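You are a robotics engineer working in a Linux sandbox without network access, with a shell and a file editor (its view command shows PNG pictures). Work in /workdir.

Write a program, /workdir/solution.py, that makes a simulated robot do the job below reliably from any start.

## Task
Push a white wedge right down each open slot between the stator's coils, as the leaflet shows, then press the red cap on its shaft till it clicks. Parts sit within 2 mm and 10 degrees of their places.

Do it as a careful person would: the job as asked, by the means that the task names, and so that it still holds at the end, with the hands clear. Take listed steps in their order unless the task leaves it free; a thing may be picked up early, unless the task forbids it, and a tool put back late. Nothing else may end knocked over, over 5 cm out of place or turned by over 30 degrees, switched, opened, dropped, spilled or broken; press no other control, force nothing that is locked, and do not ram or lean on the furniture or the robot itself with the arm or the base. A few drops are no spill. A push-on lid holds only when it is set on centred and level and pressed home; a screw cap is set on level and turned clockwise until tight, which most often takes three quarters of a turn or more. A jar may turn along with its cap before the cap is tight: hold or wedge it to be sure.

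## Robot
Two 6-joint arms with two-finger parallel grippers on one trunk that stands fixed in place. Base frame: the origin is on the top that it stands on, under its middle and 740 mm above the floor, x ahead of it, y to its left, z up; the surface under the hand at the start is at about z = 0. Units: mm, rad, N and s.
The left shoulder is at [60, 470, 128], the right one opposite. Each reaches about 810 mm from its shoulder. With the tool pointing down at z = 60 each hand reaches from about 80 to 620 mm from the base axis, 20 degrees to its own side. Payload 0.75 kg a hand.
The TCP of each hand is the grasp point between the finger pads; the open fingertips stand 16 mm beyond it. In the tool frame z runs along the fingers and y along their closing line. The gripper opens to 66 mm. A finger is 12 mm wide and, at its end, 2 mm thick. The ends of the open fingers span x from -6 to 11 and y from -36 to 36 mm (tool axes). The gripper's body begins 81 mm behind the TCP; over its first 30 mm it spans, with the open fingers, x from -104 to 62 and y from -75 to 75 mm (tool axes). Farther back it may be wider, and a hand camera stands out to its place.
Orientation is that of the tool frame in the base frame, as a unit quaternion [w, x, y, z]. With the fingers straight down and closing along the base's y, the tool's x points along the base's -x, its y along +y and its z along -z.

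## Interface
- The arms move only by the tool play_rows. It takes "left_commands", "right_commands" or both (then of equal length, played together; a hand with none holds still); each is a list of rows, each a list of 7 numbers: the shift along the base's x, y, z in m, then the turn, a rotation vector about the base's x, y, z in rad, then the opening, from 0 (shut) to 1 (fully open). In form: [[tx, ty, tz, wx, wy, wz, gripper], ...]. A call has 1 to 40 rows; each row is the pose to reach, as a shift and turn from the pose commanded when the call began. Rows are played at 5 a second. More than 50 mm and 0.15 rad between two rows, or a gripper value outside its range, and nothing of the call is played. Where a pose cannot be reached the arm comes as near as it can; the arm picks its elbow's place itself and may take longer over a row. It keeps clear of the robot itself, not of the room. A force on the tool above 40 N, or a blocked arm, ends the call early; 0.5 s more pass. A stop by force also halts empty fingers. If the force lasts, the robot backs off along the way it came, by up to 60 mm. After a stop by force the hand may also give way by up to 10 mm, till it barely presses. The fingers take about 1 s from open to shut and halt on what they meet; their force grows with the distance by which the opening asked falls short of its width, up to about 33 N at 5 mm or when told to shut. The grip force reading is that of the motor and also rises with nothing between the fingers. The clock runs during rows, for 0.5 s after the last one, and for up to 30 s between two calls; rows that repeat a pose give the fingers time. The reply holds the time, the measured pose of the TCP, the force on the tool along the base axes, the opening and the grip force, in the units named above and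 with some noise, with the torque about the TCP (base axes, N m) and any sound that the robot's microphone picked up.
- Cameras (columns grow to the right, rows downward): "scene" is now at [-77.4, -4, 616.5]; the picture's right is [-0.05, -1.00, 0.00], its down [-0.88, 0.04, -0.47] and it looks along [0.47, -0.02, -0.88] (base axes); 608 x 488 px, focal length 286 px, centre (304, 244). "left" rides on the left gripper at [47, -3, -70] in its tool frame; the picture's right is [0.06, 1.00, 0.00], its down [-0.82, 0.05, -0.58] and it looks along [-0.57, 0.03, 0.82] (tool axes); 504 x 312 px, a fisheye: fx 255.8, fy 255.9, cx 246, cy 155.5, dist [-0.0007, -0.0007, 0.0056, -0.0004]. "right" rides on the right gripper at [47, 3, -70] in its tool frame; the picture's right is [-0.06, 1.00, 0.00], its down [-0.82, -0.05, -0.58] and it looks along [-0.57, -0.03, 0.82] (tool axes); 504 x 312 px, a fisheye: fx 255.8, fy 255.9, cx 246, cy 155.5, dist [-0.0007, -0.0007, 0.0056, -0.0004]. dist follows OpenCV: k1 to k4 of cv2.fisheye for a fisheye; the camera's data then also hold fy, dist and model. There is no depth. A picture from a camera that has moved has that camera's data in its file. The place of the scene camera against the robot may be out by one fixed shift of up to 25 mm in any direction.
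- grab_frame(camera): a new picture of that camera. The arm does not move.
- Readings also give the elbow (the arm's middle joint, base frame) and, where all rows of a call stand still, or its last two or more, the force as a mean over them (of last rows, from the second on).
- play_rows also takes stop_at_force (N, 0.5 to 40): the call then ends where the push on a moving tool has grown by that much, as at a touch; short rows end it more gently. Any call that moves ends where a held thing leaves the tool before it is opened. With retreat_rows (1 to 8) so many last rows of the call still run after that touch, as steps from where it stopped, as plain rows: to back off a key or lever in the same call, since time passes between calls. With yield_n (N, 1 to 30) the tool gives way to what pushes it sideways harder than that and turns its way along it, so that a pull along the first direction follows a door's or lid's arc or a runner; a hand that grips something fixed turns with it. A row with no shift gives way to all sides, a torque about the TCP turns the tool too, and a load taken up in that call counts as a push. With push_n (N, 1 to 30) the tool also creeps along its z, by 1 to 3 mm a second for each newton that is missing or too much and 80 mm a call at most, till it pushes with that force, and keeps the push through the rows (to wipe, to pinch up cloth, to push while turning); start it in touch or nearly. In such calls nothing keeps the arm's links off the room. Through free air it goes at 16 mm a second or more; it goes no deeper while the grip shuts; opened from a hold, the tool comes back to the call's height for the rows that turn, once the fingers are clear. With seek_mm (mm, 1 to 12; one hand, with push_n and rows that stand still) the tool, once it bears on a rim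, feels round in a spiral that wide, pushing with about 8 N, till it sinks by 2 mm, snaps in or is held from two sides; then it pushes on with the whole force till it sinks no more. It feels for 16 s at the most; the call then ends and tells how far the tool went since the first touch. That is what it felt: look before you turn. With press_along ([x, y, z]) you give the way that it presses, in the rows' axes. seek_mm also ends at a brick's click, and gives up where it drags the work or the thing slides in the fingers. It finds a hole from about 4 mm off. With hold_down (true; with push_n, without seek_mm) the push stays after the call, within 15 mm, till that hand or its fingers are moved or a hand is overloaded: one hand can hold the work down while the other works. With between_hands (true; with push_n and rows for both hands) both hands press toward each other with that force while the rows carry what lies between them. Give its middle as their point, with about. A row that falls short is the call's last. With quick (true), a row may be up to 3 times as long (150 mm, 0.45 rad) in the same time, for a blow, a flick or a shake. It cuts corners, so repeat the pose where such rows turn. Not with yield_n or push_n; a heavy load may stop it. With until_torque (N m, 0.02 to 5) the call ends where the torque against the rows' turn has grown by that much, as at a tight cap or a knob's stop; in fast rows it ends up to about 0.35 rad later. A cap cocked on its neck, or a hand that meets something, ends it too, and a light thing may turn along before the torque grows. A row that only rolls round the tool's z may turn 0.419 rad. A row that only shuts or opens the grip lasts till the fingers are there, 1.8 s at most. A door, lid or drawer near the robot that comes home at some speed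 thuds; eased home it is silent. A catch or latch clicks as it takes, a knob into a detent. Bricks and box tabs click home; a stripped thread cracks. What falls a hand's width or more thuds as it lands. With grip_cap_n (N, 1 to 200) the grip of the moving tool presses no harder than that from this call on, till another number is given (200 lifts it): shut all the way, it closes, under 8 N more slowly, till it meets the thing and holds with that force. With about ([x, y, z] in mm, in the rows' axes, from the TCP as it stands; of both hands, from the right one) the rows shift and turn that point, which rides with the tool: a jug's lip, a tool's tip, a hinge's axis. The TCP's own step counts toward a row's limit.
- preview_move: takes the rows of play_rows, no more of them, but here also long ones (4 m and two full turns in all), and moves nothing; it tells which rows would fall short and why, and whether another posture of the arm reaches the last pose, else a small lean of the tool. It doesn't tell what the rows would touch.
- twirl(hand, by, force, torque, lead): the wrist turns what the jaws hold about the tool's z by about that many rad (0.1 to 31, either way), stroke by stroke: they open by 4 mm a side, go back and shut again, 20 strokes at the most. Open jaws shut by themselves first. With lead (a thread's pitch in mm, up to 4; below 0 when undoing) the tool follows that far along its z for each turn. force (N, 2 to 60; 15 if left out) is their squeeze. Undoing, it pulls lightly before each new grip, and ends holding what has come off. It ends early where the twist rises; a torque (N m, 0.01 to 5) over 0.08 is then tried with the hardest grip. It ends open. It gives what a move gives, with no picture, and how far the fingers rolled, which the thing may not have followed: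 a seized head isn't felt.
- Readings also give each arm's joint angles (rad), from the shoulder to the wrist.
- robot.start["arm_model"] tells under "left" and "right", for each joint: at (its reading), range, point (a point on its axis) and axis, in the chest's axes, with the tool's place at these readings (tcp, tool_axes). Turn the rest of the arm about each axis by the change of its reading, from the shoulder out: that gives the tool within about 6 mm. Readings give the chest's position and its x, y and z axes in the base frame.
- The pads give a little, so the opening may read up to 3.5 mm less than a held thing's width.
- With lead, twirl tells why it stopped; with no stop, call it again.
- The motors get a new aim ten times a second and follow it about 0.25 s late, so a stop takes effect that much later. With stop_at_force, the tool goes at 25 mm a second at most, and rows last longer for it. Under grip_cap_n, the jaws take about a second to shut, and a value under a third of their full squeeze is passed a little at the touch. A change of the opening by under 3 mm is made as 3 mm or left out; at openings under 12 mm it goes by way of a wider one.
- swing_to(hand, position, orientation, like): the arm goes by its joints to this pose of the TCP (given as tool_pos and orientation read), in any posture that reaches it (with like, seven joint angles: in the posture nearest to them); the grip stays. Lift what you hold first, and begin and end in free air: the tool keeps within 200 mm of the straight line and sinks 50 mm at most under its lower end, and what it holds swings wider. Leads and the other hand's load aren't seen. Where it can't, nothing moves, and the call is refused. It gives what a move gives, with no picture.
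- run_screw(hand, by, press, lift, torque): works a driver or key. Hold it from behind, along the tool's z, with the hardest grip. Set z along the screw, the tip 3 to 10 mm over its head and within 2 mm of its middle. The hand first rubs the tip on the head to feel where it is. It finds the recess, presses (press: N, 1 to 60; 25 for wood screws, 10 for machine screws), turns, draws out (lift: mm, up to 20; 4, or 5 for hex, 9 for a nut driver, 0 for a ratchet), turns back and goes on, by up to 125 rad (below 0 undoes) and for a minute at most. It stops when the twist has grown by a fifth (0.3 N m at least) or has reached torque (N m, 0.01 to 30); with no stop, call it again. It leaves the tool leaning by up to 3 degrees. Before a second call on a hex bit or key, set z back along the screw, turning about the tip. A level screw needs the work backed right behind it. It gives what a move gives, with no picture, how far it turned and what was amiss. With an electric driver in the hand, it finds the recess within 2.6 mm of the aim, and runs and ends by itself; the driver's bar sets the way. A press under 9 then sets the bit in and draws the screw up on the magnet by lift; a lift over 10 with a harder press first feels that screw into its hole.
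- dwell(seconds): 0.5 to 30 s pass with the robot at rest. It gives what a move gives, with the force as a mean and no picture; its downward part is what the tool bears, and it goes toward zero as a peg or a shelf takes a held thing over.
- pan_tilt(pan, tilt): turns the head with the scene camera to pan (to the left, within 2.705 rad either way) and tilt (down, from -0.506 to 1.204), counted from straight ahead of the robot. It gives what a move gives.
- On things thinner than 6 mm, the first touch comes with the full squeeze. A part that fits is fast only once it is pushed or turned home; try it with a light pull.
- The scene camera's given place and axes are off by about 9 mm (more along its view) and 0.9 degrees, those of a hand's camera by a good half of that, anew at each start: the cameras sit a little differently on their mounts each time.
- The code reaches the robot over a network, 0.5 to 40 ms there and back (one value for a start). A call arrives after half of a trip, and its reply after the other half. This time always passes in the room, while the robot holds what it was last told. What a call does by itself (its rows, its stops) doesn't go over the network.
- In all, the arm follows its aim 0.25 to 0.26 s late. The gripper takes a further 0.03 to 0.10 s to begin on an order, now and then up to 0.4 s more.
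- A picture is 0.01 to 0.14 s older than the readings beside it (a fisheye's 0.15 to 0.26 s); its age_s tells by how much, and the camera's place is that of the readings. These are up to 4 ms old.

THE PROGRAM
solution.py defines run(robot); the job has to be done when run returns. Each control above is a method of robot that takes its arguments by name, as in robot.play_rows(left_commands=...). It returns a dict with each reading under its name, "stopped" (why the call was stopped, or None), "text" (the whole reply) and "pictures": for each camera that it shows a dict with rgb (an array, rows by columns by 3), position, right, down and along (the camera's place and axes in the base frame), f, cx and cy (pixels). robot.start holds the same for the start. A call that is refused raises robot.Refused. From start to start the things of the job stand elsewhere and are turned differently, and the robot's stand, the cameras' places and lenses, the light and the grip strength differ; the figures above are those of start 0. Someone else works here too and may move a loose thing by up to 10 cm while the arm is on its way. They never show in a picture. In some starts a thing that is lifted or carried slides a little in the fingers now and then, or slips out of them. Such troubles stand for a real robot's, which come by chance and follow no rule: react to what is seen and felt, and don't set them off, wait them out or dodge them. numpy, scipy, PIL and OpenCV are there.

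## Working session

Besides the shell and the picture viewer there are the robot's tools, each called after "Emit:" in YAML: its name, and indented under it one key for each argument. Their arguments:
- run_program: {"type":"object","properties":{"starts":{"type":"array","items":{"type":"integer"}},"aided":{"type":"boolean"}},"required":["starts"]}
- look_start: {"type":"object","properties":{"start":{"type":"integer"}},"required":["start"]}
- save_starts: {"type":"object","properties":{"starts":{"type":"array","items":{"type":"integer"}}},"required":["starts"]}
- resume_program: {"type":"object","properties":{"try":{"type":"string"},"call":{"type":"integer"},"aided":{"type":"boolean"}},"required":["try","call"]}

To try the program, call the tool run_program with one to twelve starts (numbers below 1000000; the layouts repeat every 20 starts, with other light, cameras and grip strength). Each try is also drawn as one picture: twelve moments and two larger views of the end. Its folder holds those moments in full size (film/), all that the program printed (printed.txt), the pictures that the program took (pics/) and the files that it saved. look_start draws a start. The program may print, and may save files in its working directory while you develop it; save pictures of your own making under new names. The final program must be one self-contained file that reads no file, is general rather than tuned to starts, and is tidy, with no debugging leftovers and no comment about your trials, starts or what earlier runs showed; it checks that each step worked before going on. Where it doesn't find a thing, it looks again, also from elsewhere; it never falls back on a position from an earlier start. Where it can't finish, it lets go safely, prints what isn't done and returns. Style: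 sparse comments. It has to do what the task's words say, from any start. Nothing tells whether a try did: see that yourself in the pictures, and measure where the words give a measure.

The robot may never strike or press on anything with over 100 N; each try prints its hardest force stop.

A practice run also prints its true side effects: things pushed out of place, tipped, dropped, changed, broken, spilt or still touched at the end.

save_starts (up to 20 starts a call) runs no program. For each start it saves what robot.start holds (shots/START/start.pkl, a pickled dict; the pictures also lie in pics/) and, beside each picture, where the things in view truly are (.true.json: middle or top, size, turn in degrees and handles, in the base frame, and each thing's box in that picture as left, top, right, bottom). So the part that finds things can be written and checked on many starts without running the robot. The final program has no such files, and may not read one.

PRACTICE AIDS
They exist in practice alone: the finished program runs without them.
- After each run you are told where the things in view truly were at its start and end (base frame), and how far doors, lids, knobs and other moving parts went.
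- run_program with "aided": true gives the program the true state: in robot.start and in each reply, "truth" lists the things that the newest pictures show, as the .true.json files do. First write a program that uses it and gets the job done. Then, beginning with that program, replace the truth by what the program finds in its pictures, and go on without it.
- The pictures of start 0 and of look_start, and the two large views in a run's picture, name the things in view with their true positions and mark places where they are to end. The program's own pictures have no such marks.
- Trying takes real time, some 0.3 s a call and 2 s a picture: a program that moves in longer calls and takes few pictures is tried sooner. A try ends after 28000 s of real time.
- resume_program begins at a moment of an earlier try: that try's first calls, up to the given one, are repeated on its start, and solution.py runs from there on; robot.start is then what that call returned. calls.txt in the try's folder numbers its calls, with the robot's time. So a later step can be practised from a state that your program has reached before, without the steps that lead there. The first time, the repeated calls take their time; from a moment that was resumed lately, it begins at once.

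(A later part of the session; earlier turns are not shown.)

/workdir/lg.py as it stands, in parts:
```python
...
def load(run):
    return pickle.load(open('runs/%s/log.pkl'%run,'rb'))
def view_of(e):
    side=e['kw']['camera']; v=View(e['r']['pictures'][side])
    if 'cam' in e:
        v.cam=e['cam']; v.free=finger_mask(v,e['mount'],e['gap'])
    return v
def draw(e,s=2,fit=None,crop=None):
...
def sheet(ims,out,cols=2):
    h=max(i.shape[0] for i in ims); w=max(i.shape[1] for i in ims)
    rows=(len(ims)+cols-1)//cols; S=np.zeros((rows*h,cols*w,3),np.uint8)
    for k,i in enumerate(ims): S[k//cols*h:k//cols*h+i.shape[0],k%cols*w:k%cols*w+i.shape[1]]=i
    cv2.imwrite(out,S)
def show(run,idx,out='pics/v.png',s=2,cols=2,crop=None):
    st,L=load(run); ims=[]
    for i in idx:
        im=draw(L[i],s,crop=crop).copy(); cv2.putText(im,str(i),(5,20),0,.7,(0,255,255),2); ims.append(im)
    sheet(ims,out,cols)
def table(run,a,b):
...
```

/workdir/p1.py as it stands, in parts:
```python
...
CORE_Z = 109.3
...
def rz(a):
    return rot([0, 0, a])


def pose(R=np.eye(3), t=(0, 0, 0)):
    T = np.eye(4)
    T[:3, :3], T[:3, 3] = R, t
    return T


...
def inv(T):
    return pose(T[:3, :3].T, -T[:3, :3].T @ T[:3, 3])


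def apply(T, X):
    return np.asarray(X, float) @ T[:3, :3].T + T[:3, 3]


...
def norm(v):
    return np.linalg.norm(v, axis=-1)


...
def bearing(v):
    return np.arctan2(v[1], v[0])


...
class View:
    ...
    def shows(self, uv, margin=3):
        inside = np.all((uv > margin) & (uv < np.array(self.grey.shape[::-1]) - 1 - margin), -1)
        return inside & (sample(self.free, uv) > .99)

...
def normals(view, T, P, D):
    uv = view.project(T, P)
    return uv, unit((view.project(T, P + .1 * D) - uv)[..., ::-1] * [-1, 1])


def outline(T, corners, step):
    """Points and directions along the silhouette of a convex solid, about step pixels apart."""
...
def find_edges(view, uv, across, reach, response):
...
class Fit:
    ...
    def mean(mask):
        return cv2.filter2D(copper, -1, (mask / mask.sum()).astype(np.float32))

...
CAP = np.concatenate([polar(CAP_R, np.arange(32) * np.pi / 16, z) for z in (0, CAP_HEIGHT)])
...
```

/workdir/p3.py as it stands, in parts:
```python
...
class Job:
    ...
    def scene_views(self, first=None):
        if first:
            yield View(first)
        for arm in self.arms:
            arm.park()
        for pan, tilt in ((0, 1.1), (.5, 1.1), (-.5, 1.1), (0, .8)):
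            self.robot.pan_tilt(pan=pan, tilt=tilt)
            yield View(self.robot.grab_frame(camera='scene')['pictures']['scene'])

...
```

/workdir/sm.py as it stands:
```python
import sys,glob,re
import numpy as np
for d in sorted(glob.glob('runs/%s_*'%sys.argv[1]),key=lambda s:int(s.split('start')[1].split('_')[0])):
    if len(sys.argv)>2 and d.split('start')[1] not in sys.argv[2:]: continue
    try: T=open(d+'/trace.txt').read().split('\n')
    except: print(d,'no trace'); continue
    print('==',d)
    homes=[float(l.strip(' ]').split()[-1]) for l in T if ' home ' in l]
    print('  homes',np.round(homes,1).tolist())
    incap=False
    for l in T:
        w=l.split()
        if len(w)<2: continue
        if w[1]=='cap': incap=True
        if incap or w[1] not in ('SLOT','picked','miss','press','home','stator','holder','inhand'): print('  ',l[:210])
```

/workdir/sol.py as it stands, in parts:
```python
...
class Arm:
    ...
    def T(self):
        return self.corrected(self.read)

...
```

Emit:
run_program:
  starts: [5,10,11,12,13,14]
  aided: true

```text
start 5: the program ran to its end; ended at 336 s after 174 calls; force stops 1, the hardest at 40 N; side effects: wg boot is still touched; picture: runs/018_start5/film.png
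truly, at the start (base frame, mm): hard slot wedge middle [121.0, 229.0, 22.0], turned -119.0 degrees; hard slot wedge middle [156.0, 210.0, 22.0], turned -119.0 degrees; hard slot wedge middle [191.0, 190.0, 22.0], turned -119.0 degrees; hard slot wedge middle [226.0, 171.0, 22.0], turned -119.0 degrees; hard slot wedge middle [261.0, 152.0, 22.0], turned -119.0 degrees; hard slot wedge middle [296.0, 132.0, 22.0], turned -119.0 degrees; hard slot wedge middle [127.0, -225.0, 22.0], turned -95.0 degrees; hard slot wedge middle [166.0, -229.0, 22.0], turned -95.0 degrees; hard slot wedge middle [206.0, -232.0, 22.0], turned -95.0 degrees; hard slot wedge middle [246.0, -235.0, 22.0], turned -95.0 degrees; hard slot wedge middle [286.0, -238.0, 22.0], turned -95.0 degrees; shaft cap middle [140.0, -141.0, 12.0], turned 4.0 degrees; half-wedged stator middle [260.0, 0.0, 74.0], turned -90.0 degrees; wedge holder middle [226.0, -233.0, 8.0], turned -95.0 degrees; wedge holder middle [208.0, 181.0, 8.0], turned -119.0 degrees; wedging leaflet middle [526.0, 40.0, 133.0], turned -81.0 degrees
truly, at the end (base frame, mm): hard slot wedge middle [258.0, 48.0, 101.0], turned -87.0 degrees; hard slot wedge middle [157.0, 209.0, 22.0], turned -119.0 degrees; hard slot wedge middle [192.0, 190.0, 22.0], turned -119.0 degrees; hard slot wedge middle [227.0, 171.0, 22.0], turned -119.0 degrees; hard slot wedge middle [262.0, 151.0, 22.0], turned -119.0 degrees; hard slot wedge middle [277.0, 45.0, 101.0], turned -110.0 degrees; hard slot wedge middle [127.0, -225.0, 22.0], turned -95.0 degrees; hard slot wedge middle [166.0, -229.0, 22.0], turned -95.0 degrees; hard slot wedge middle [206.0, -232.0, 22.0], turned -95.0 degrees; hard slot wedge middle [246.0, -235.0, 22.0],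 turned -95.0 degrees; hard slot wedge middle [286.0, -238.0, 22.0], turned -95.0 degrees; shaft cap middle [336.0, -369.0, 262.0], turned 19.0 degrees; wedge holder middle [226.0, -233.0, 8.0], turned -95.0 degrees; wedge holder middle [209.0, 180.0, 8.0], turned -119.0 degrees; half-wedged stator middle [260.0, 1.0, 74.0], turned -87.0 degrees; wedging leaflet middle [526.0, 40.0, 133.0], turned -81.0 degrees

start 10: the program ran to its end; ended at 388 s after 205 calls; force stops 7, the hardest at 40 N; side effects: wg boot is still touched; picture: runs/018_start10/film.png
truly, at the start (base frame, mm): hard slot wedge middle [192.0, 181.0, 22.0], turned -63.0 degrees; hard slot wedge middle [227.0, 199.0, 22.0], turned -63.0 degrees; hard slot wedge middle [263.0, 218.0, 22.0], turned -63.0 degrees; hard slot wedge middle [298.0, 236.0, 22.0], turned -63.0 degrees; hard slot wedge middle [334.0, 255.0, 22.0], turned -63.0 degrees; hard slot wedge middle [369.0, 273.0, 22.0], turned -63.0 degrees; hard slot wedge middle [198.0, -200.0, 22.0], turned -94.0 degrees; hard slot wedge middle [238.0, -203.0, 22.0], turned -94.0 degrees; hard slot wedge middle [278.0, -205.0, 22.0], turned -94.0 degrees; hard slot wedge middle [318.0, -208.0, 22.0], turned -94.0 degrees; hard slot wedge middle [358.0, -210.0, 22.0], turned -94.0 degrees; shaft cap middle [273.0, -123.0, 12.0], turned -62.0 degrees; half-wedged stator middle [360.0, 0.0, 74.0], turned -90.0 degrees; wedge holder middle [280.0, 227.0, 8.0], turned -63.0 degrees; wedge holder middle [298.0, -206.0, 8.0], turned -94.0 degrees; wedging leaflet middle [621.0, 3.0, 133.0], turned -83.0 degrees
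truly, at the end (base frame, mm): hard slot wedge middle [360.0, 47.0, 101.0], turned -89.0 degrees; hard slot wedge middle [227.0, 200.0, 22.0], turned -63.0 degrees; hard slot wedge middle [262.0, 218.0, 22.0], turned -63.0 degrees; hard slot wedge middle [378.0, 43.0, 101.0], turned -112.0 degrees; hard slot wedge middle [238.0, -203.0, 22.0], turned -94.0 degrees; hard slot wedge middle [278.0, -205.0, 22.0], turned -94.0 degrees; hard slot wedge middle [318.0, -208.0, 22.0], turned -94.0 degrees; hard slot wedge middle [358.0, -210.0, 22.0], turned -94.0 degrees; shaft cap middle [360.0, -1.0, 130.0], turned -49.0 degrees; half-wedged stator middle [360.0, -1.0, 74.0], turned -90.0 degrees; wedge holder middle [298.0, -206.0, 8.0], turned -94.0 degrees; wedging leaflet middle [621.0, 3.0, 133.0], turned -83.0 degrees; wedge holder middle [280.0, 227.0, 8.0], turned -63.0 degrees
Not done: the right arm cannot get where it has to go

start 11: the program ran to its end; ended at 380 s after 205 calls; force stops 1, the hardest at 45 N; side effects: wg boot is still touched; picture: runs/018_start11/film.png
truly, at the start (base frame, mm): hard slot wedge middle [105.0, 265.0, 22.0], turned -106.0 degrees; hard slot wedge middle [144.0, 254.0, 22.0], turned -106.0 degrees; hard slot wedge middle [182.0, 243.0, 22.0], turned -106.0 degrees; hard slot wedge middle [221.0, 232.0, 22.0], turned -106.0 degrees; hard slot wedge middle [259.0, 221.0, 22.0], turned -106.0 degrees; hard slot wedge middle [298.0, 211.0, 22.0], turned -106.0 degrees; hard slot wedge middle [209.0, -156.0, 22.0], turned -107.0 degrees; hard slot wedge middle [247.0, -168.0, 22.0], turned -107.0 degrees; hard slot wedge middle [285.0, -180.0, 22.0], turned -107.0 degrees; hard slot wedge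 middle [324.0, -192.0, 22.0], turned -107.0 degrees; hard slot wedge middle [362.0, -204.0, 22.0], turned -107.0 degrees; shaft cap middle [117.0, 64.0, 12.0], turned -145.0 degrees; half-wedged stator middle [310.0, 50.0, 74.0], turned -90.0 degrees; wedge holder middle [304.0, -186.0, 8.0], turned -107.0 degrees; wedge holder middle [202.0, 238.0, 8.0], turned -106.0 degrees; wedging leaflet middle [609.0, 27.0, 133.0], turned -80.0 degrees
truly, at the end (base frame, mm): hard slot wedge middle [313.0, 97.0, 101.0], turned -93.0 degrees; hard slot wedge middle [330.0, 93.0, 101.0], turned -115.0 degrees; hard slot wedge middle [209.0, -156.0, 22.0], turned -107.0 degrees; hard slot wedge middle [247.0, -168.0, 22.0], turned -107.0 degrees; hard slot wedge middle [285.0, -180.0, 22.0], turned -107.0 degrees; hard slot wedge middle [324.0, -192.0, 22.0], turned -107.0 degrees; hard slot wedge middle [362.0, -204.0, 22.0], turned -107.0 degrees; shaft cap middle [327.0, 361.0, 254.0], turned -160.0 degrees; wedge holder middle [201.0, 238.0, 8.0], turned -106.0 degrees; wedge holder middle [304.0, -186.0, 8.0], turned -107.0 degrees; half-wedged stator middle [310.0, 50.0, 74.0], turned -93.0 degrees

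start 12: the program ran to its end; ended at 398 s after 210 calls; force stops 1, the hardest at 40 N; side effects: wg boot is still touched; picture: runs/018_start12/film.png
truly, at the start (base frame, mm): hard slot wedge middle [147.0, 212.0, 22.0], turned -79.0 degrees; hard slot wedge middle [186.0, 220.0, 22.0], turned -79.0 degrees; hard slot wedge middle [226.0, 228.0, 22.0], turned -79.0 degrees; hard slot wedge middle [265.0, 236.0, 22.0], turned -79.0 degrees; hard slot wedge middle [304.0, 244.0, 22.0], turned -79.0 degrees; hard slot wedge middle [343.0, 252.0, 22.0], turned -79.0 degrees; hard slot wedge middle [216.0, -193.0, 22.0], turned -80.0 degrees; hard slot wedge middle [256.0, -186.0, 22.0], turned -80.0 degrees; hard slot wedge middle [295.0, -179.0, 22.0], turned -80.0 degrees; hard slot wedge middle [335.0, -173.0, 22.0], turned -80.0 degrees; hard slot wedge middle [374.0, -166.0, 22.0], turned -80.0 degrees; shaft cap middle [140.0, -75.0, 12.0], turned 0.0 degrees; half-wedged stator middle [260.0, 0.0, 74.0], turned -90.0 degrees; wedge holder middle [315.0, -176.0, 8.0], turned -80.0 degrees; wedge holder middle [245.0, 232.0, 8.0], turned -79.0 degrees; wedging leaflet middle [519.0, 121.0, 133.0], turned -91.0 degrees
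truly, at the end (base frame, mm): hard slot wedge middle [260.0, 48.0, 101.0], turned -91.0 degrees; hard slot wedge middle [186.0, 220.0, 22.0], turned -79.0 degrees; hard slot wedge middle [225.0, 228.0, 22.0], turned -79.0 degrees; hard slot wedge middle [264.0, 236.0, 22.0], turned -79.0 degrees; hard slot wedge middle [304.0, 244.0, 22.0], turned -79.0 degrees; hard slot wedge middle [278.0, 44.0, 101.0], turned -114.0 degrees; hard slot wedge middle [216.0, -193.0, 22.0], turned -80.0 degrees; hard slot wedge middle [256.0, -186.0, 22.0], turned -80.0 degrees; hard slot wedge middle [295.0, -179.0, 22.0], turned -80.0 degrees; hard slot wedge middle [335.0, -173.0, 22.0], turned -80.0 degrees; hard slot wedge middle [374.0, -166.0, 22.0], turned -80.0 degrees; shaft cap middle [329.0, -374.0, 259.0], turned 58.0 degrees; wedge holder middle [245.0, 232.0, 8.0], turned -79.0 degrees; wedge holder middle [315.0, -176.0, 8.0], turned -80.0 degrees; wedging leaflet middle [519.0, 121.0, 133.0], turned -91.0 degrees; half-wedged stator middle [259.0, 0.0, 74.0], turned -91.0 degrees

start 13: the program ran to its end; ended at 380 s after 202 calls; force stops 1, the hardest at 40 N; side effects: none; picture: runs/018_start13/film.png
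truly, at the start (base frame, mm): hard slot wedge middle [83.0, 218.0, 22.0], turned -87.0 degrees; hard slot wedge middle [123.0, 220.0, 22.0], turned -87.0 degrees; hard slot wedge middle [163.0, 222.0, 22.0], turned -87.0 degrees; hard slot wedge middle [203.0, 224.0, 22.0], turned -87.0 degrees; hard slot wedge middle [243.0, 226.0, 22.0], turned -87.0 degrees; hard slot wedge middle [283.0, 228.0, 22.0], turned -87.0 degrees; hard slot wedge middle [231.0, -273.0, 22.0], turned -69.0 degrees; hard slot wedge middle [269.0, -258.0, 22.0], turned -69.0 degrees; hard slot wedge middle [306.0, -244.0, 22.0], turned -69.0 degrees; hard slot wedge middle [343.0, -230.0, 22.0], turned -69.0 degrees; hard slot wedge middle [381.0, -216.0, 22.0], turned -69.0 degrees; shaft cap middle [89.0, -81.0, 12.0], turned -116.0 degrees; half-wedged stator middle [260.0, 0.0, 74.0], turned -90.0 degrees; wedge holder middle [325.0, -237.0, 8.0], turned -69.0 degrees; wedging leaflet middle [545.0, 115.0, 133.0], turned -101.0 degrees; wedge holder middle [183.0, 223.0, 8.0], turned -87.0 degrees
truly, at the end (base frame, mm): hard slot wedge middle [264.0, 47.0, 101.0], turned -96.0 degrees; hard slot wedge middle [123.0, 220.0, 22.0], turned -87.0 degrees; hard slot wedge middle [163.0, 222.0, 22.0], turned -87.0 degrees; hard slot wedge middle [203.0, 224.0, 22.0], turned -87.0 degrees; hard slot wedge middle [243.0, 226.0, 22.0], turned -87.0 degrees; hard slot wedge middle [282.0, 41.0, 101.0], turned -119.0 degrees; hard slot wedge middle [231.0, -273.0, 22.0], turned -69.0 degrees; hard slot wedge middle [269.0, -258.0, 22.0], turned -69.0 degrees; hard slot wedge middle [306.0, -244.0, 22.0], turned -69.0 degrees; hard slot wedge middle [343.0, -230.0, 22.0], turned -69.0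 degrees; hard slot wedge middle [381.0, -216.0, 22.0], turned -69.0 degrees; shaft cap middle [259.0, -21.0, 122.0], turned 141.0 degrees; wedge holder middle [325.0, -237.0, 8.0], turned -69.0 degrees; wedge holder middle [183.0, 223.0, 8.0], turned -87.0 degrees; wedging leaflet middle [545.0, 115.0, 133.0], turned -101.0 degrees; half-wedged stator middle [259.0, 0.0, 74.0], turned -96.0 degrees

start 14: the program ran to its end; ended at 391 s after 216 calls; force stops 6, the hardest at 40 N; side effects: wg boot is still touched; picture: runs/018_start14/film.png
truly, at the start (base frame, mm): hard slot wedge middle [168.0, 176.0, 22.0], turned -90.0 degrees; hard slot wedge middle [208.0, 176.0, 22.0], turned -90.0 degrees; hard slot wedge middle [248.0, 176.0, 22.0], turned -90.0 degrees; hard slot wedge middle [288.0, 177.0, 22.0], turned -90.0 degrees; hard slot wedge middle [328.0, 177.0, 22.0], turned -90.0 degrees; hard slot wedge middle [368.0, 177.0, 22.0], turned -90.0 degrees; hard slot wedge middle [203.0, -199.0, 22.0], turned -88.0 degrees; hard slot wedge middle [243.0, -197.0, 22.0], turned -88.0 degrees; hard slot wedge middle [283.0, -196.0, 22.0], turned -88.0 degrees; hard slot wedge middle [323.0, -194.0, 22.0], turned -88.0 degrees; hard slot wedge middle [362.0, -192.0, 22.0], turned -88.0 degrees; shaft cap middle [259.0, -89.0, 12.0], turned 175.0 degrees; half-wedged stator middle [360.0, 0.0, 74.0], turned -90.0 degrees; wedge holder middle [303.0, -195.0, 8.0], turned -88.0 degrees; wedge holder middle [268.0, 177.0, 8.0], turned -90.0 degrees; wedging leaflet middle [665.0, -104.0, 133.0], turned -81.0 degrees
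truly, at the end (base frame, mm): hard slot wedge middle [362.0, 48.0, 101.0], turned -92.0 degrees; hard slot wedge middle [208.0, 176.0, 22.0], turned -90.0 degrees; hard slot wedge middle [248.0, 176.0, 22.0], turned -90.0 degrees; hard slot wedge middle [288.0, 177.0, 22.0], turned -90.0 degrees; hard slot wedge middle [328.0, 177.0, 22.0], turned -90.0 degrees; hard slot wedge middle [380.0, 44.0, 101.0], turned -114.0 degrees; hard slot wedge middle [243.0, -197.0, 22.0], turned -88.0 degrees; hard slot wedge middle [283.0, -196.0, 22.0], turned -88.0 degrees; hard slot wedge middle [323.0, -194.0, 22.0], turned -88.0 degrees; hard slot wedge middle [362.0, -192.0, 22.0], turned -88.0 degrees; shaft cap middle [360.0, 1.0, 130.0], turned 165.0 degrees; half-wedged stator middle [360.0, 1.0, 74.0], turned -92.0 degrees; wedge holder middle [268.0, 176.0, 8.0], turned -90.0 degrees; wedge holder middle [303.0, -195.0, 8.0], turned -88.0 degrees; wedging leaflet middle [665.0, -104.0, 133.0], turned -81.0 degrees
Not done: the right arm cannot get where it has to go
```

```bash
cd /workdir; python3 sm.py 018 | grep -v "stress\|tops" | cut -c1-170; grep -h stress runs/018_start5/trace.txt | head -9
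```

```text
== runs/018_start5
  homes [7.0, 6.9]
   144 cap [ 138.16 -137.99   -2.24] 31 0.86
   144 cap grasp right [-88.25   0.  ]
   146 cap [ 138.21 -137.49   -2.86] 44 0.85
   148 cap gap 19.00
   150 cap held [ 3.94  0.   24.87] [-0.09  0.02  0.   -1.7   0.11 -0.16] 43 0.84 19.00
   154   miss [-0.09  0.  ]
   155   press -4 8 [ -0.38  -0.51 -11.09] [-3. -6.  2.]
   156   press -22 0 [ -0.95  -0.7  -20.25] [-3. -8.  1.]
   156 False
   157   press -22 15 [ -0.45  -0.83 -35.56] [ -8. -19.  -1.]
   157 False
   158   press -22 30 [ -0.41  -0.92 -35.56] [ 1.  1. 20.]
   158 False
   165 !! ['press', 'fit_cap'] ['heard: snap']
   165   press -12.90 10 [-0.68 -0.59 -4.01] [ -5. -13.  16.]
   165 False
   166   press -12.90 20 [-0.73 -0.62 -4.  ] [ -4. -11.  23.]
   166 False
   167   press -12.90 30 [-1.03 -0.59 -8.27] [-3. -5. 28.]
   167 False
   168   press -12.90 40 [ -1.75  -0.37 -18.59] [-3. -7. 29.]
   168 False
   169 cap top [ -1.55  -0.11 -19.04]
   171 !! ['move', 'travel'] ['heard: pop', 'stopped in row 6 (right hand): the force on the tool passed its limit at 40 N (the readings are from after the stop); the com
== runs/018_start10
  homes [6.8, 6.8]
   167 cap [ 281.1  -125.31   -2.58] 27 0.71
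   167 cap grasp right [-122.68   20.  ]
   169 cap [ 278.41 -123.14   -3.42] 59 0.78
   171 cap gap 18.90
   173 cap held [ 7.31  0.   23.89] [-0.56  0.38 -0.01  0.24  0.15  1.56] 29 0.48 18.90
   180   miss [-0.47  0.21]
   181   press -4 8 [-0.71 -0.45 -9.68] [0. 1. 4.]
   182   press -22 0 [ -0.53  -0.41 -23.59] [ -5. -10.   1.]
   182 False
   183   press -22 15 [ -0.89  -0.07 -32.39] [-5. -7.  6.]
   183 False
   184   press -22 30 [ -0.93  -0.15 -32.39] [-10. -16.  13.]
   184 False
   191 !! ['press', 'fit_cap'] ['heard: snap']
   191   press -9.50 10 [-0.36 -0.34 -3.47] [-2. -3. 16.]
   191 False
   192   press -9.50 20 [-0.44 -0.24 -3.87] [-4. -6. 19.]
   192 False
   193   press -9.50 30 [ -1.35  -0.25 -10.44] [-15. -24.  13.]
   193 False
   194   press -9.50 40 [ -1.96  -0.18 -22.98] [-14. -22.  15.]
   194 False
   195 cap top [ -1.59  -0.06 -23.15]
   196 !! ['move', 'rise'] ['stopped in row 7 (right hand): the force on the tool passed its limit at 40 N (the readings are from after the stop); the commanded pose is n
   197 !! ['move', 'travel'] ['stopped in row 6 (right hand): the force on the tool passed its limit at 40 N (the readings are from after the stop); the commanded pose is
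   199 !! ['move', 'travel'] ['stopped in row 5 (right hand): the force on the tool passed its limit at 40 N (the readings are from after the stop); the commanded pose is
   200 !! ['move', 'travel'] ['stopped in row 3 (right hand): the force on the tool passed its limit at 40 N (the readings are from after the stop); the commanded pose is
   202 !! ['move', 'travel'] ['stopped in row 4 (right hand): the force on the tool passed its limit at 40 N (the readings are from after the stop); the commanded pose is
   203 !! ['move', 'travel'] ['stopped in row 5 (right hand): the force on the tool passed its limit at 40 N (the readings are from after the stop); the commanded pose is
   205 !! ['move', 'travel'] ['stopped in row 4 (right hand): the force on the tool passed its limit at 40 N (the readings are from after the stop); the commanded pose is
== runs/018_start11
  homes [6.7, 6.7]
   166 cap [124.58  56.69  -4.26] 24 0.63
   166 cap grasp left [98.86  0.  ]
   168 cap [122.72  60.9   -2.63] 51 0.81
   170 cap gap 18.70
   172 cap held [ 2.77  0.   22.86] [ 0.82  0.13  0.    0.57  0.12 -0.17] 30 0.57 18.70
   185   miss [ 0.4  -0.14]
   186   press -4 8 [ -0.02   0.59 -10.78] [-9. 15. -0.]
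   187   press -22 0 [ -1.11   0.21 -16.75] [ 0. -1. 10.]
   187 False
   188   press -22 15 [ -1.36   0.16 -34.22] [-3.  6.  5.]
   188 False
   189   press -22 30 [ -1.4    0.24 -34.32] [ 6. -9. 27.]
   189 False
   196 !! ['press', 'fit_cap'] ['heard: snap']
   196   press -10.80 10 [-0.82 -0.26 -1.78] [-9. 16. 14.]
   196 False
   197   press -10.80 20 [-1.15  0.03 -2.66] [-9. 16. 22.]
   197 False
   198   press -10.80 30 [-1.66 -0.09 -9.1 ] [-8. 12. 24.]
   198 False
   199   press -10.80 40 [ -1.91   0.08 -17.41] [-5.  8. 28.]
   199 False
   200 cap top [ -1.56   0.08 -17.19]
   202 !! ['move', 'travel'] ['heard: pop', 'stopped in row 5 (left hand): the force on the tool passed its limit at 45 N (the readings are from after the stop); the comm
== runs/018_start12
  homes [6.6, 6.6]
   33   MISS [ 0.09 -1.31  0.08]
   157 cap [146.13 -84.84  -3.63] 21 0.58
   157 cap grasp right [-132.63   20.  ]
   159 cap [145.51 -82.01  -5.73] 34 0.61
   161 cap gap 19.10
   163 cap held [ 7.31  0.   24.47] [-0.84  0.58  0.    0.3   0.25  2.35] 31 0.62 19.10
   170   miss [ 0.13 -0.29]
   171   press -4 8 [-0.22 -0.3  -8.62] [-5. -9.  3.]
   172   press -22 0 [ -0.45  -0.34 -18.23] [ -4. -11.   1.]
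   172 False
   173 !! ['press', 'fit_cap'] ['stopped in row 4 (right hand): the held thing left the tool; the commanded pose is now the measured one']
   173   press -22 15 [ -0.6   -0.15 -29.43] [0. 4. 2.]
   173 False
   174   press -22 30 [ -0.59  -0.5  -31.93] [-2. -3. 14.]
   174 False
   203   press -9.40 10 [ 0.46 -4.13  5.6 ] [ -6. -14.  19.]
   203 False
   204   press -9.40 20 [ 0.35 -4.21  5.51] [ -6. -12.  27.]
   204 False
   205   press -9.40 30 [-0.93 -4.3   0.35] [-1. -1. 34.]
   205 False
   206 !! ['press', 'fit_cap'] ['stopped in row 6 (right hand): the force on the tool passed its limit at 40 N (the readings are from after the stop); the commanded pose 
   206   press -9.40 40 [-1.38 -4.01  0.28] [2. 3. 5.]
   206 False
   207 cap top [-1.55 -4.19  0.08]
== runs/018_start13
  homes [6.7, 6.8]
   155 cap [ 84.46 -90.31  -3.02] 23 0.64
   155 cap grasp right [-93.69   0.  ]
   157 cap [ 83.69 -90.38  -2.85] 38 0.83
   159 cap gap 19.00
   161 cap held [ 3.18  0.   23.45] [ 0.33 -0.65 -0.01 -2.13  0.11  0.83] 41 0.84 19.00
   168   miss [0.18 0.25]
   169   press -4 8 [-0.15 -0.31 -8.65] [0. 0. 7.]
   170   press -22 0 [ -0.65  -0.63 -19.63] [ -6. -12.   1.]
   170 False
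   171 !! ['press', 'fit_cap'] ['stopped in row 4 (right hand): the held thing left the tool; the commanded pose is now the measured one']
   171   press -22 15 [ -0.74  -0.59 -30.89] [ 6. 10.  4.]
   171 False
   172   press -22 30 [ -1.36  -0.76 -33.78] [ 2.  4. 13.]
   172 False
   193   press -10.70 10 [-0.15 -1.46 -2.54] [ -8. -18.  12.]
   193 False
   194   press -10.70 20 [ -1.3   -1.66 -18.43] [-0. -0. 15.]
   194 False
   195   press -10.70 30 [ -2.15  -1.49 -22.21] [-1. -2. 20.]
   195 False
   196   press -10.70 40 [ -1.8   -0.34 -27.64] [-4. -7. 21.]
   196 False
   197 cap top [ -1.97   0.01 -28.13]
   199 !! ['move', 'travel'] ['stopped in row 6 (right hand): the force on the tool passed its limit at 40 N (the readings are from after the stop); the commanded pose is
== runs/018_start14
  homes [6.6, 6.7]
   36   MISS [ 0.14 -1.06 -0.24]
   41   MISS [-0.17 -1.22 -0.32]
   166 cap [244.16 -81.66  -1.54] 35 0.92
   166 cap grasp right [-130.37   20.  ]
   168 cap [245.05 -67.    -4.79] 49 0.77
   170 cap gap 0.00
   176 cap [216.23 -22.09  -2.21] 26 0.68
   176 cap grasp right [-109.23   30.  ]
   178 cap [229.4  -23.76  -3.32] 55 0.72
   180 cap gap 18.00
   182 cap held [ 7.23  0.   23.48] [-0.78  0.15 -0.   -0.15 -0.3   0.05] 2 0.04 18.00
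   191   miss [0.33 0.17]
   192   press -4 8 [ 0.06  0.45 -4.9 ] [-1. -2.  9.]
   193   press -22 0 [  0.11  -0.55 -20.54] [ -9. -12.  -0.]
   193 False
   194   press -22 15 [  0.36  -0.7  -33.14] [-3. -3.  5.]
   194 False
   195   press -22 30 [  0.14  -0.65 -33.45] [-10. -14.  14.]
   195 False
   202   press -10.10 10 [-0.91  0.1  -2.31] [-11. -16.   9.]
   202 False
   203   press -10.10 20 [-1.51 -0.11 -3.69] [-4. -4. 21.]
   203 False
   204 !! ['press', 'fit_cap'] ['heard: snap']
   204   press -10.10 30 [ -2.02  -0.15 -10.86] [-10. -16.  18.]
   204 False
   205   press -10.10 40 [ -2.97  -0.32 -21.01] [ 7.  9. 29.]
   205 False
   206 cap top [ -2.03  -0.09 -20.39]
   207 !! ['move', 'rise'] ['stopped in row 8 (right hand): the force on the tool passed its limit at 40 N (the readings are from after the stop); the commanded pose is n
   208 !! ['move', 'travel'] ['stopped in row 6 (right hand): the force on the tool passed its limit at 40 N (the readings are from after the stop); the commanded pose is
   210 !! ['move', 'travel'] ['stopped in row 4 (right hand): the force on the tool passed its limit at 40 N (the readings are from after the stop); the commanded pose is
   211 !! ['move', 'travel'] ['stopped in row 6 (right hand): the force on the tool passed its limit at 40 N (the readings are from after the stop); the commanded pose is
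   213 !! ['move', 'travel'] ['stopped in row 4 (right hand): the force on the tool passed its limit at 40 N (the readings are from after the stop); the commanded pose is
   215 !! ['travel', 'park'] ['stopped (right hand): the arm was blocked; the commanded pose is now the measured one']
   216 !! ['move', 'travel'] ['stopped in row 5 (right hand): the force on the tool passed its limit at 40 N (the readings are from after the stop); the commanded pose is
39 stress 6 [-0.69 -0.4   6.95] [-8. 13.  6.]
43 stress 14 [-0.88 -1.01  6.95] [-5. 10. 14.]
47 stress 24 [-0.74 -0.08  6.96] [-8. 15. 20.]
51 stress 6 [ 0.01 -0.6   6.94] [-3.  1. 11.]
55 stress 14 [-1.28 -0.09  6.84] [-6. 10. 15.]
59 stress 24 [-1.21  1.16  6.83] [-3.  5. 25.]
63 stress 6 [-0.11  0.02  6.75] [-7. 14.  5.]
67 stress 14 [-1.28 -0.54  6.85] [-5. 11. 15.]
71 stress 24 [-0.73 -0.01  6.75] [-8. 15. 20.]
```

```bash
cd /workdir && python3 - <<'EOF'
from lg import *
ims=[]
for run in ('018_start5','018_start12','018_start14'):
    st,L=load(run)
    idx=[i for i,e in enumerate(L) if e.get('call')=='grab_frame' and 'fit_cap' in e['who'] and 'S' in e]
    print(run,[(i,[(t['foot_top_z'],t['tilt']) for t in L[i]['r']['truth'] if 'cap' in t['name']],L[i]['fit']['count']) for i in idx])
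    k=max(j for j,i in enumerate(idx) if L[i]['gap']>5)
    for i in (idx[k-1],idx[k],idx[-2],idx[-1]):
        e=dict(L[i]); e['fit']=None; im=draw(e,2,crop=(150,0,350,220)).copy(); cv2.putText(im,str(i),(5,20),0,.7,(0,255,255),2); ims.append(im)
st,L=load('018_start14')
for i in (168,178,182): ims.append(draw(L[i],2,crop=(150,0,350,220)))
sheet(ims,'pics/v.png',4)
table('018_start5',154,166); table('018_start12',170,180)
EOF
```

```text
018_start5 [(152, [([162.0, 187.0], 1)], 170), (154, [([143.0, 167.0], 1)], 164), (159, [([119.0, 143.0], 0)], 132), (164, [([119.0, 143.0], 0)], 150), (169, [([118.0, 142.0], 0)], 151)]
018_start12 [(165, [([158.0, 183.0], 2)], 166), (168, [([144.0, 169.0], 1)], 171), (170, [([142.0, 167.0], 1)], 158), (175, [([129.0, 158.0], 10)], 149), (180, [([129.0, 157.0], 10)], 176), (188, [([129.0, 161.0], 16)], 175), (195, [([129.0, 162.0], 19)], 185), (202, [([138.0, 162.0], 0)], 177), (207, [([137.0, 162.0], 1)], 179)]
018_start14 [(184, [([154.0, 179.0], 2)], 130), (186, [([145.0, 170.0], 0)], 139), (189, [([146.0, 170.0], 0)], 142), (191, [([146.0, 170.0], 0)], 150), (196, [([122.0, 148.0], 3)], 112), (201, [([119.0, 143.0], 1)], 141), (206, [([117.0, 142.0], 1)], 127)]
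154 grab_frame ['sight', 'sight', 'line_up']
155 play_rows ['press', 'fit_cap', 'work'] 308.3 right [264.6  -5.8 153.8] [-3. -6.  2.] 19.7 3.7
156 play_rows ['press', 'fit_cap', 'work'] 309.8 right [264.8  -4.8 144.6] [-3. -8.  1.] 19.9 4.2
157 play_rows ['press', 'fit_cap', 'work'] 311.8 right [264.8  -4.6 129.2] [ -8. -19.  -1.] 19.7 3.5
158 play_rows ['press', 'fit_cap', 'work'] 313.5 right [264.7  -4.6 129.2] [ 1.  1. 20.] 19.7 3.8
159 grab_frame ['sight', 'sight', 'fit_cap']
160 play_rows ['relax', 'fit_cap', 'work'] 314.3 right [264.9  -4.6 129.2] [ 6. 11.  7.] 19.7 3.4
161 play_rows ['grip', 'fit_cap', 'work'] 315.6 right [266.7  -4.9 129.1] [ 5. 10.  4.] 35.8 0.0
162 play_rows ['move', 'fit_cap', 'work'] 317.6 right [265.5  -4.3 153.1] [12. 24.  5.] 35.8 0.0
163 play_rows ['grip', 'fit_cap', 'work'] 318.7 right [264.7  -4.9 153.3] [3. 5. 0.] 19.6 33.0
164 grab_frame ['sight', 'sight', 'fit_cap']
165 play_rows ['press', 'fit_cap', 'work'] 320.9 right [264.8  -4.3 152.2] [ -5. -13.  16.] 19.6 32.9
170 grab_frame ['sight', 'sight', 'line_up']
171 play_rows ['press', 'fit_cap', 'work'] 334.4 right [263.4  -7.6 151.2] [-5. -9.  3.] 19.9 3.2
172 play_rows ['press', 'fit_cap', 'work'] 336.0 right [263.6  -7.  141.6] [ -4. -11.   1.] 20.0 3.1
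173 play_rows ['press', 'fit_cap', 'work'] 337.7 right [264.   -6.5 130.4] [0. 4. 2.] 16.0 3.2
174 play_rows ['press', 'fit_cap', 'work'] 339.9 right [263.8  -6.3 127.9] [-2. -3. 14.] 15.8 3.4
175 grab_frame ['sight', 'sight', 'fit_cap']
176 play_rows ['relax', 'fit_cap', 'work'] 340.7 right [264.   -6.4 128. ] [-2. -4. -9.] 15.8 3.5
177 play_rows ['grip', 'fit_cap', 'work'] 341.9 right [264.2  -6.4 128.1] [ 0.  2. -5.] 35.9 0.0
178 play_rows ['move', 'fit_cap', 'work'] 344.4 right [265.5  -1.3 164.2] [ -8. -17.  -5.] 35.9 0.0
179 play_rows ['grip', 'fit_cap', 'work'] 345.6 right [265.4  -1.3 164.2] [ -6. -11.   0.] 19.7 32.8
```

View /workdir/pics/v.png

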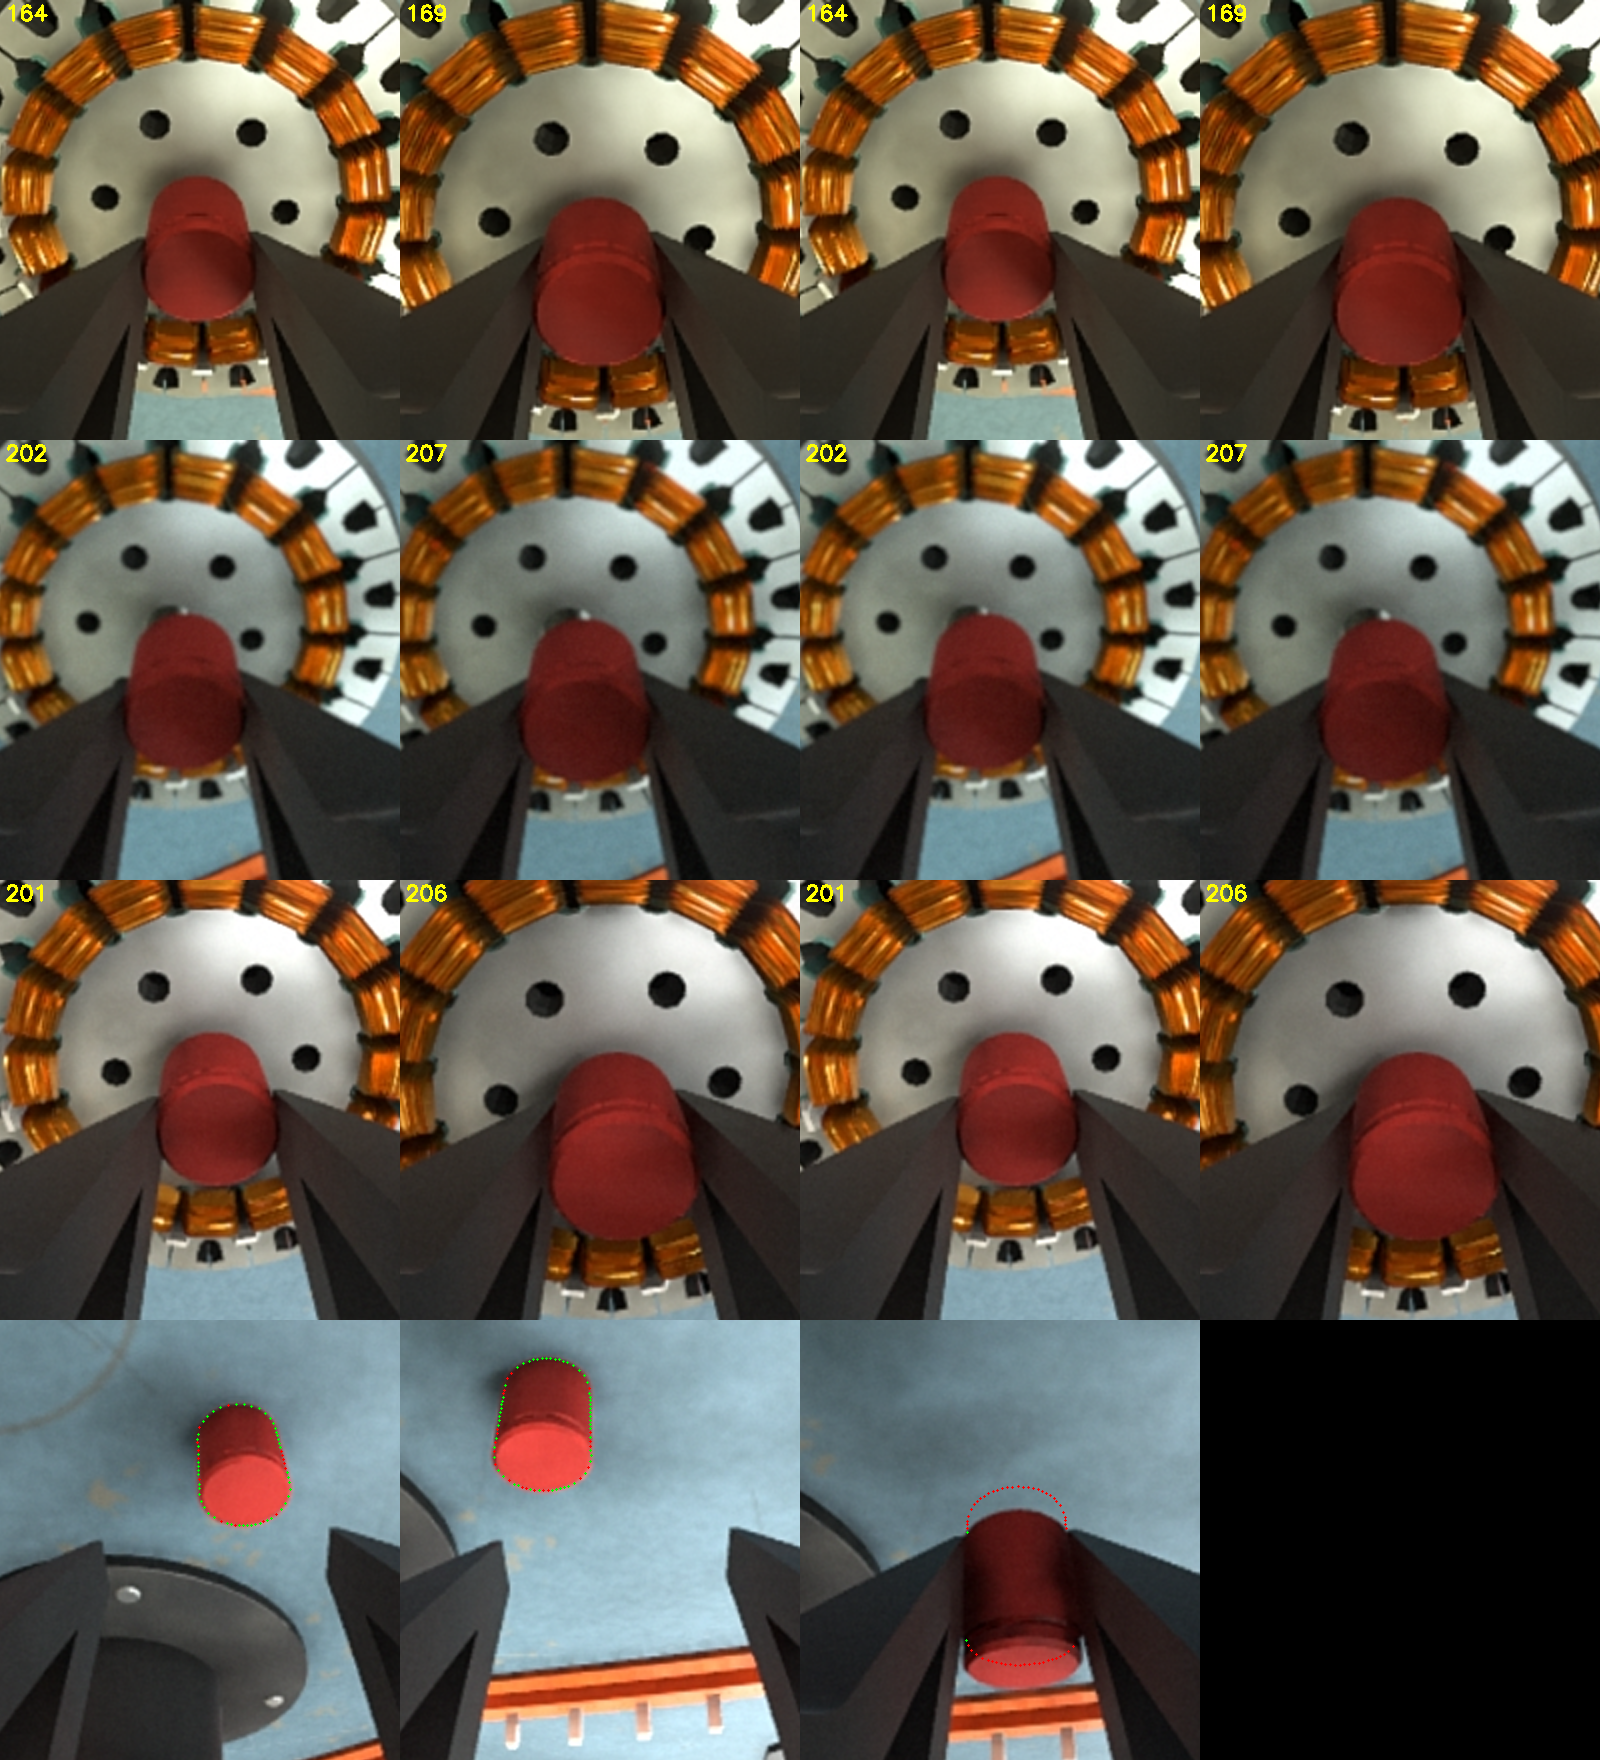

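```bash
cd /workdir && cat > t4.py <<'EOF'
from lg import *
import glob,sys
for d in sorted(sum([glob.glob('runs/%s_*'%a) for a in sys.argv[1:]],[])):
    st,L=load(d[5:]); out=[]
    for i,e in enumerate(L):
        if e.get('call')=='grab_frame' and 'start_wedge' in e['who'] and 'held' in e and 'truth' in e['r']:
            W=inv(e['mount']@e['fit']['T'])@e['held']   # wedge in stator frame
            if W[2,3]<3: continue
            c=apply(W,[0,0,15.5]); tr=e['r']['truth']
            s=[t for t in tr if 'stator' in t['name']]; w=[t for t in tr if 'slot wedge' in t['name'] and t['centre'][2]>120]
            if not w or not s: print('  none',i,e['gap']); continue
            p=np.array(w[0]['centre'])-[*s[0]['centre'][:2],CORE_Z]
            out.append((i,norm(p[:2])-norm(c[:2]),p[2]-c[2],w[0]['tilt']-np.degrees(np.arccos(W[2,2]))))
    out=np.array(out); print(d,len(out),'mean',out[:,1:].mean(0),'min',out[:,1:].min(0),'max',out[:,1:].max(0))
EOF
python3 t4.py 012 013 018
cat > t5.py <<'EOF'
from lg import *
from scipy.optimize import least_squares
for run,i,foot in (('018_start5',164,119),('018_start5',169,118),('018_start14',201,119),('018_start10',195,118),('018_start11',200,118),('018_start11',195,119)):
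    st,L=load(run); e=L[i]; v=view_of(e); T=e['fit']['T']; a=bearing(inv(T)[:,3])
    g=T@pose(rz(a),[0,0,foot-CORE_Z])
    P,D=outline(g,CAP,2); uv,ac=normals(v,g,P,D); err,w=find_edges(v,uv,ac,5,less_red); ok=v.shows(uv+1.5*ac,4)&(w>.2)
    mm=err*norm(apply(g,P))/256; b=np.degrees(np.arctan2(P[:,1],P[:,0]))
    print(run,i,[t['foot_top_z'] for t in e['r']['truth'] if 'cap' in t['name']],'bottom front %.2f side %.2f top %.2f'%(np.median(mm[ok&(P[:,2]<1)&(abs(b)<25)]),np.mean(mm[ok&(P[:,2]<1)&(abs(b)>50)]),np.median(mm[ok&(P[:,2]>23)&(abs(b)>155)])))
EOF
python3 t5.py
```

```text
runs/012_start1 25 mean [-0.4  -0.88 -0.14] min [-1.29 -2.56 -0.73] max [0.88 0.2  0.6 ]
runs/012_start2 21 mean [-0.51 -1.2  -0.  ] min [-1.15 -3.78 -0.77] max [0.39 0.26 0.89]
runs/012_start4 16 mean [-0.61 -0.65 -0.01] min [-1.36 -2.09 -0.43] max [-0.07  0.19  0.71]
runs/012_start9 28 mean [-0.   -0.93  0.04] min [-0.77 -2.76 -1.13] max [1.19 0.38 1.43]
runs/013_start15 48 mean [-0.07 -0.84  0.17] min [-1.42 -2.33 -0.88] max [0.89 0.72 0.9 ]
runs/013_start16 41 mean [-0.39 -1.47 -0.02] min [-3.26 -3.78 -1.01] max [ 0.93 -0.25  0.96]
runs/013_start5 36 mean [-0.14 -0.76 -0.01] min [-1.53 -2.56 -0.84] max [1.32 0.62 1.18]
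runs/013_start6 35 mean [-0.16 -1.01 -0.04] min [-0.83 -3.25 -0.71] max [0.61 0.51 0.8 ]
runs/013_start7 46 mean [-0.42 -0.99  0.2 ] min [-1.62 -4.78 -0.87] max [0.84 0.48 2.85]
runs/013_start8 43 mean [-0.41 -1.53  0.26] min [-1.82 -5.32 -1.15] max [0.83 1.33 4.03]
runs/018_start10 8 mean [ 0.16 -1.25  0.62] min [-0.29 -2.57  0.37] max [ 0.53 -0.19  0.95]
runs/018_start11 11 mean [ 0.25 -0.7  -0.26] min [-0.52 -2.3  -0.77] max [0.96 0.43 0.52]
runs/018_start12 9 mean [-0.21 -1.01 -0.1 ] min [-0.89 -3.65 -0.64] max [0.57 0.89 0.5 ]
runs/018_start13 6 mean [ 0.06 -1.28  0.4 ] min [-0.38 -2.93  0.2 ] max [ 0.45 -0.73  0.66]
runs/018_start14 10 mean [ 0.12 -0.83  0.08] min [-0.27 -3.29 -0.78] max [0.81 0.84 0.82]
runs/018_start5 6 mean [-0.13 -0.92  0.32] min [-0.95 -1.92 -0.67] max [ 0.9  -0.21  0.67]
018_start5 164 [[119.0, 143.0]] bottom front 0.22 side -0.02 top -0.94
018_start5 169 [[118.0, 142.0]] bottom front 0.09 side 0.05 top -0.86
018_start14 201 [[119.0, 143.0]] bottom front 0.16 side 0.04 top -0.90
018_start10 195 [[118.0, 142.0]] bottom front 0.16 side 0.12 top -0.82
018_start11 200 [[118.0, 142.0]] bottom front 0.06 side 0.09 top -1.05
018_start11 195 [[119.0, 143.0]] bottom front 0.11 side 0.07 top -0.87
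```

```bash
cd /workdir && cat > t6.py <<'EOF'
from lg import *
import glob,sys,collections
C=collections.Counter(); rows=[]
for d in sorted(sum([glob.glob('runs/%s_*'%a) for a in sys.argv[1:]],[])):
    st,L=load(d[5:]); out=[]
    for i,e in enumerate(L):
        if e.get('call')=='grab_frame' and 'push_home' in e['who'] and 'held' in e and 'truth' in e['r']:
            W=inv(e['mount']@e['fit']['T'])@e['held']
            if W[2,3]>8: continue
            tr=e['r']['truth']; s=[t for t in tr if 'stator' in t['name']][0]
            p=np.array(s['centre'][:2])+(e['S'][:2,:2]@W[:2,3])
            w=min([t for t in tr if 'slot wedge' in t['name']],key=lambda t:norm(np.array(t['centre'][:2])-p))
            C[(w['centre'][2],w['tilt'],tuple(w['foot_top_z']))]+=1
        if e.get('call')=='play_rows' and e['who'][1:3]==['press','start_wedge'] and L[i-1]['call']=='grab_frame':
            j=next(j for j in range(i,len(L)) if L[j]['call']=='grab_frame')
            k=max(k for k in range(i) if 'q' in L[k])
            W=inv(L[j]['mount']@L[j]['fit']['T'])@L[j]['held']
            rows.append((W[2,3]>-2,d[5:],i,((e['q']-L[k]['q'])*1000).round(1),((L[k]['qc']-L[k]['q'])*1000).round(1)))
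print(C)
for r in rows:
    if r[0]: print(*r[1:])
A=np.array([r[3] for r in rows if not r[0]]); print(A.mean(0),A.std(0),len(A))
EOF
python3 t6.py 012 013 018
```

```text
Counter({(101.0, 1, (85.0, 116.0)): 76, (101.0, 2, (85.0, 116.0)): 17, (101.0, 0, (85.0, 116.0)): 12, (100.0, 2, (85.0, 116.0)): 1, (100.0, 1, (85.0, 116.0)): 1})
013_start15 228 [-0.6 26.5 -8.8  0.5  6.4  1.2] [-2.9 -1.4 -2.1 -2.   0.1 -4.4]
013_start15 305 [-0.6 25.8 -5.8 -2.7  6.7 -0.1] [ 0.6 -4.4  2.2 -3.9 -0.8 -0.1]
013_start5 27 [-0.6 20.6 -2.8  1.2  0.4 -2. ] [-1.4  1.  -7.  -3.3  3.5 -4.1]
013_start6 287 [-0.5 13.1  0.  -1.   0.3 -0.7] [-1.3 -8.4  3.2 -3.2 -5.4 -0.4]
013_start7 112 [-0.4  6.8 -3.6 -0.4 -0.4 -0.3] [-0.4 -4.2  0.6 -6.4 -4.2 -3. ]
013_start7 321 [-0.5 17.2 -2.3 -3.4 -1.9  2.5] [-3.3 -3.8 -4.8 -3.3  4.1 -3.8]
013_start8 55 [-1.5 22.6 -5.8  0.3  5.6  1.5] [-1.7 -3.2  0.3 -3.8 -3.8  1.1]
018_start12 31 [ 0.6 20.1 -7.9 -3.6  8.4 -0.8] [-2.4 -6.9  2.6 -3.8 -4.4 -4.8]
018_start14 34 [ 0.3 15.2 -1.3 -1.  -1.9 -1.2] [-0.7 -7.1  0.8 -6.5 -5.4  1.7]
018_start14 39 [ 0.8 33.  -7.4 -2.5  4.3  0.1] [  0.6  -3.3 -19.1   2.    9.3   6.2]
[ 0.53 29.94 -0.28  0.25 -0.65 -0.02] [0.75 5.12 3.03 1.54 2.78 1.52] 106
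```

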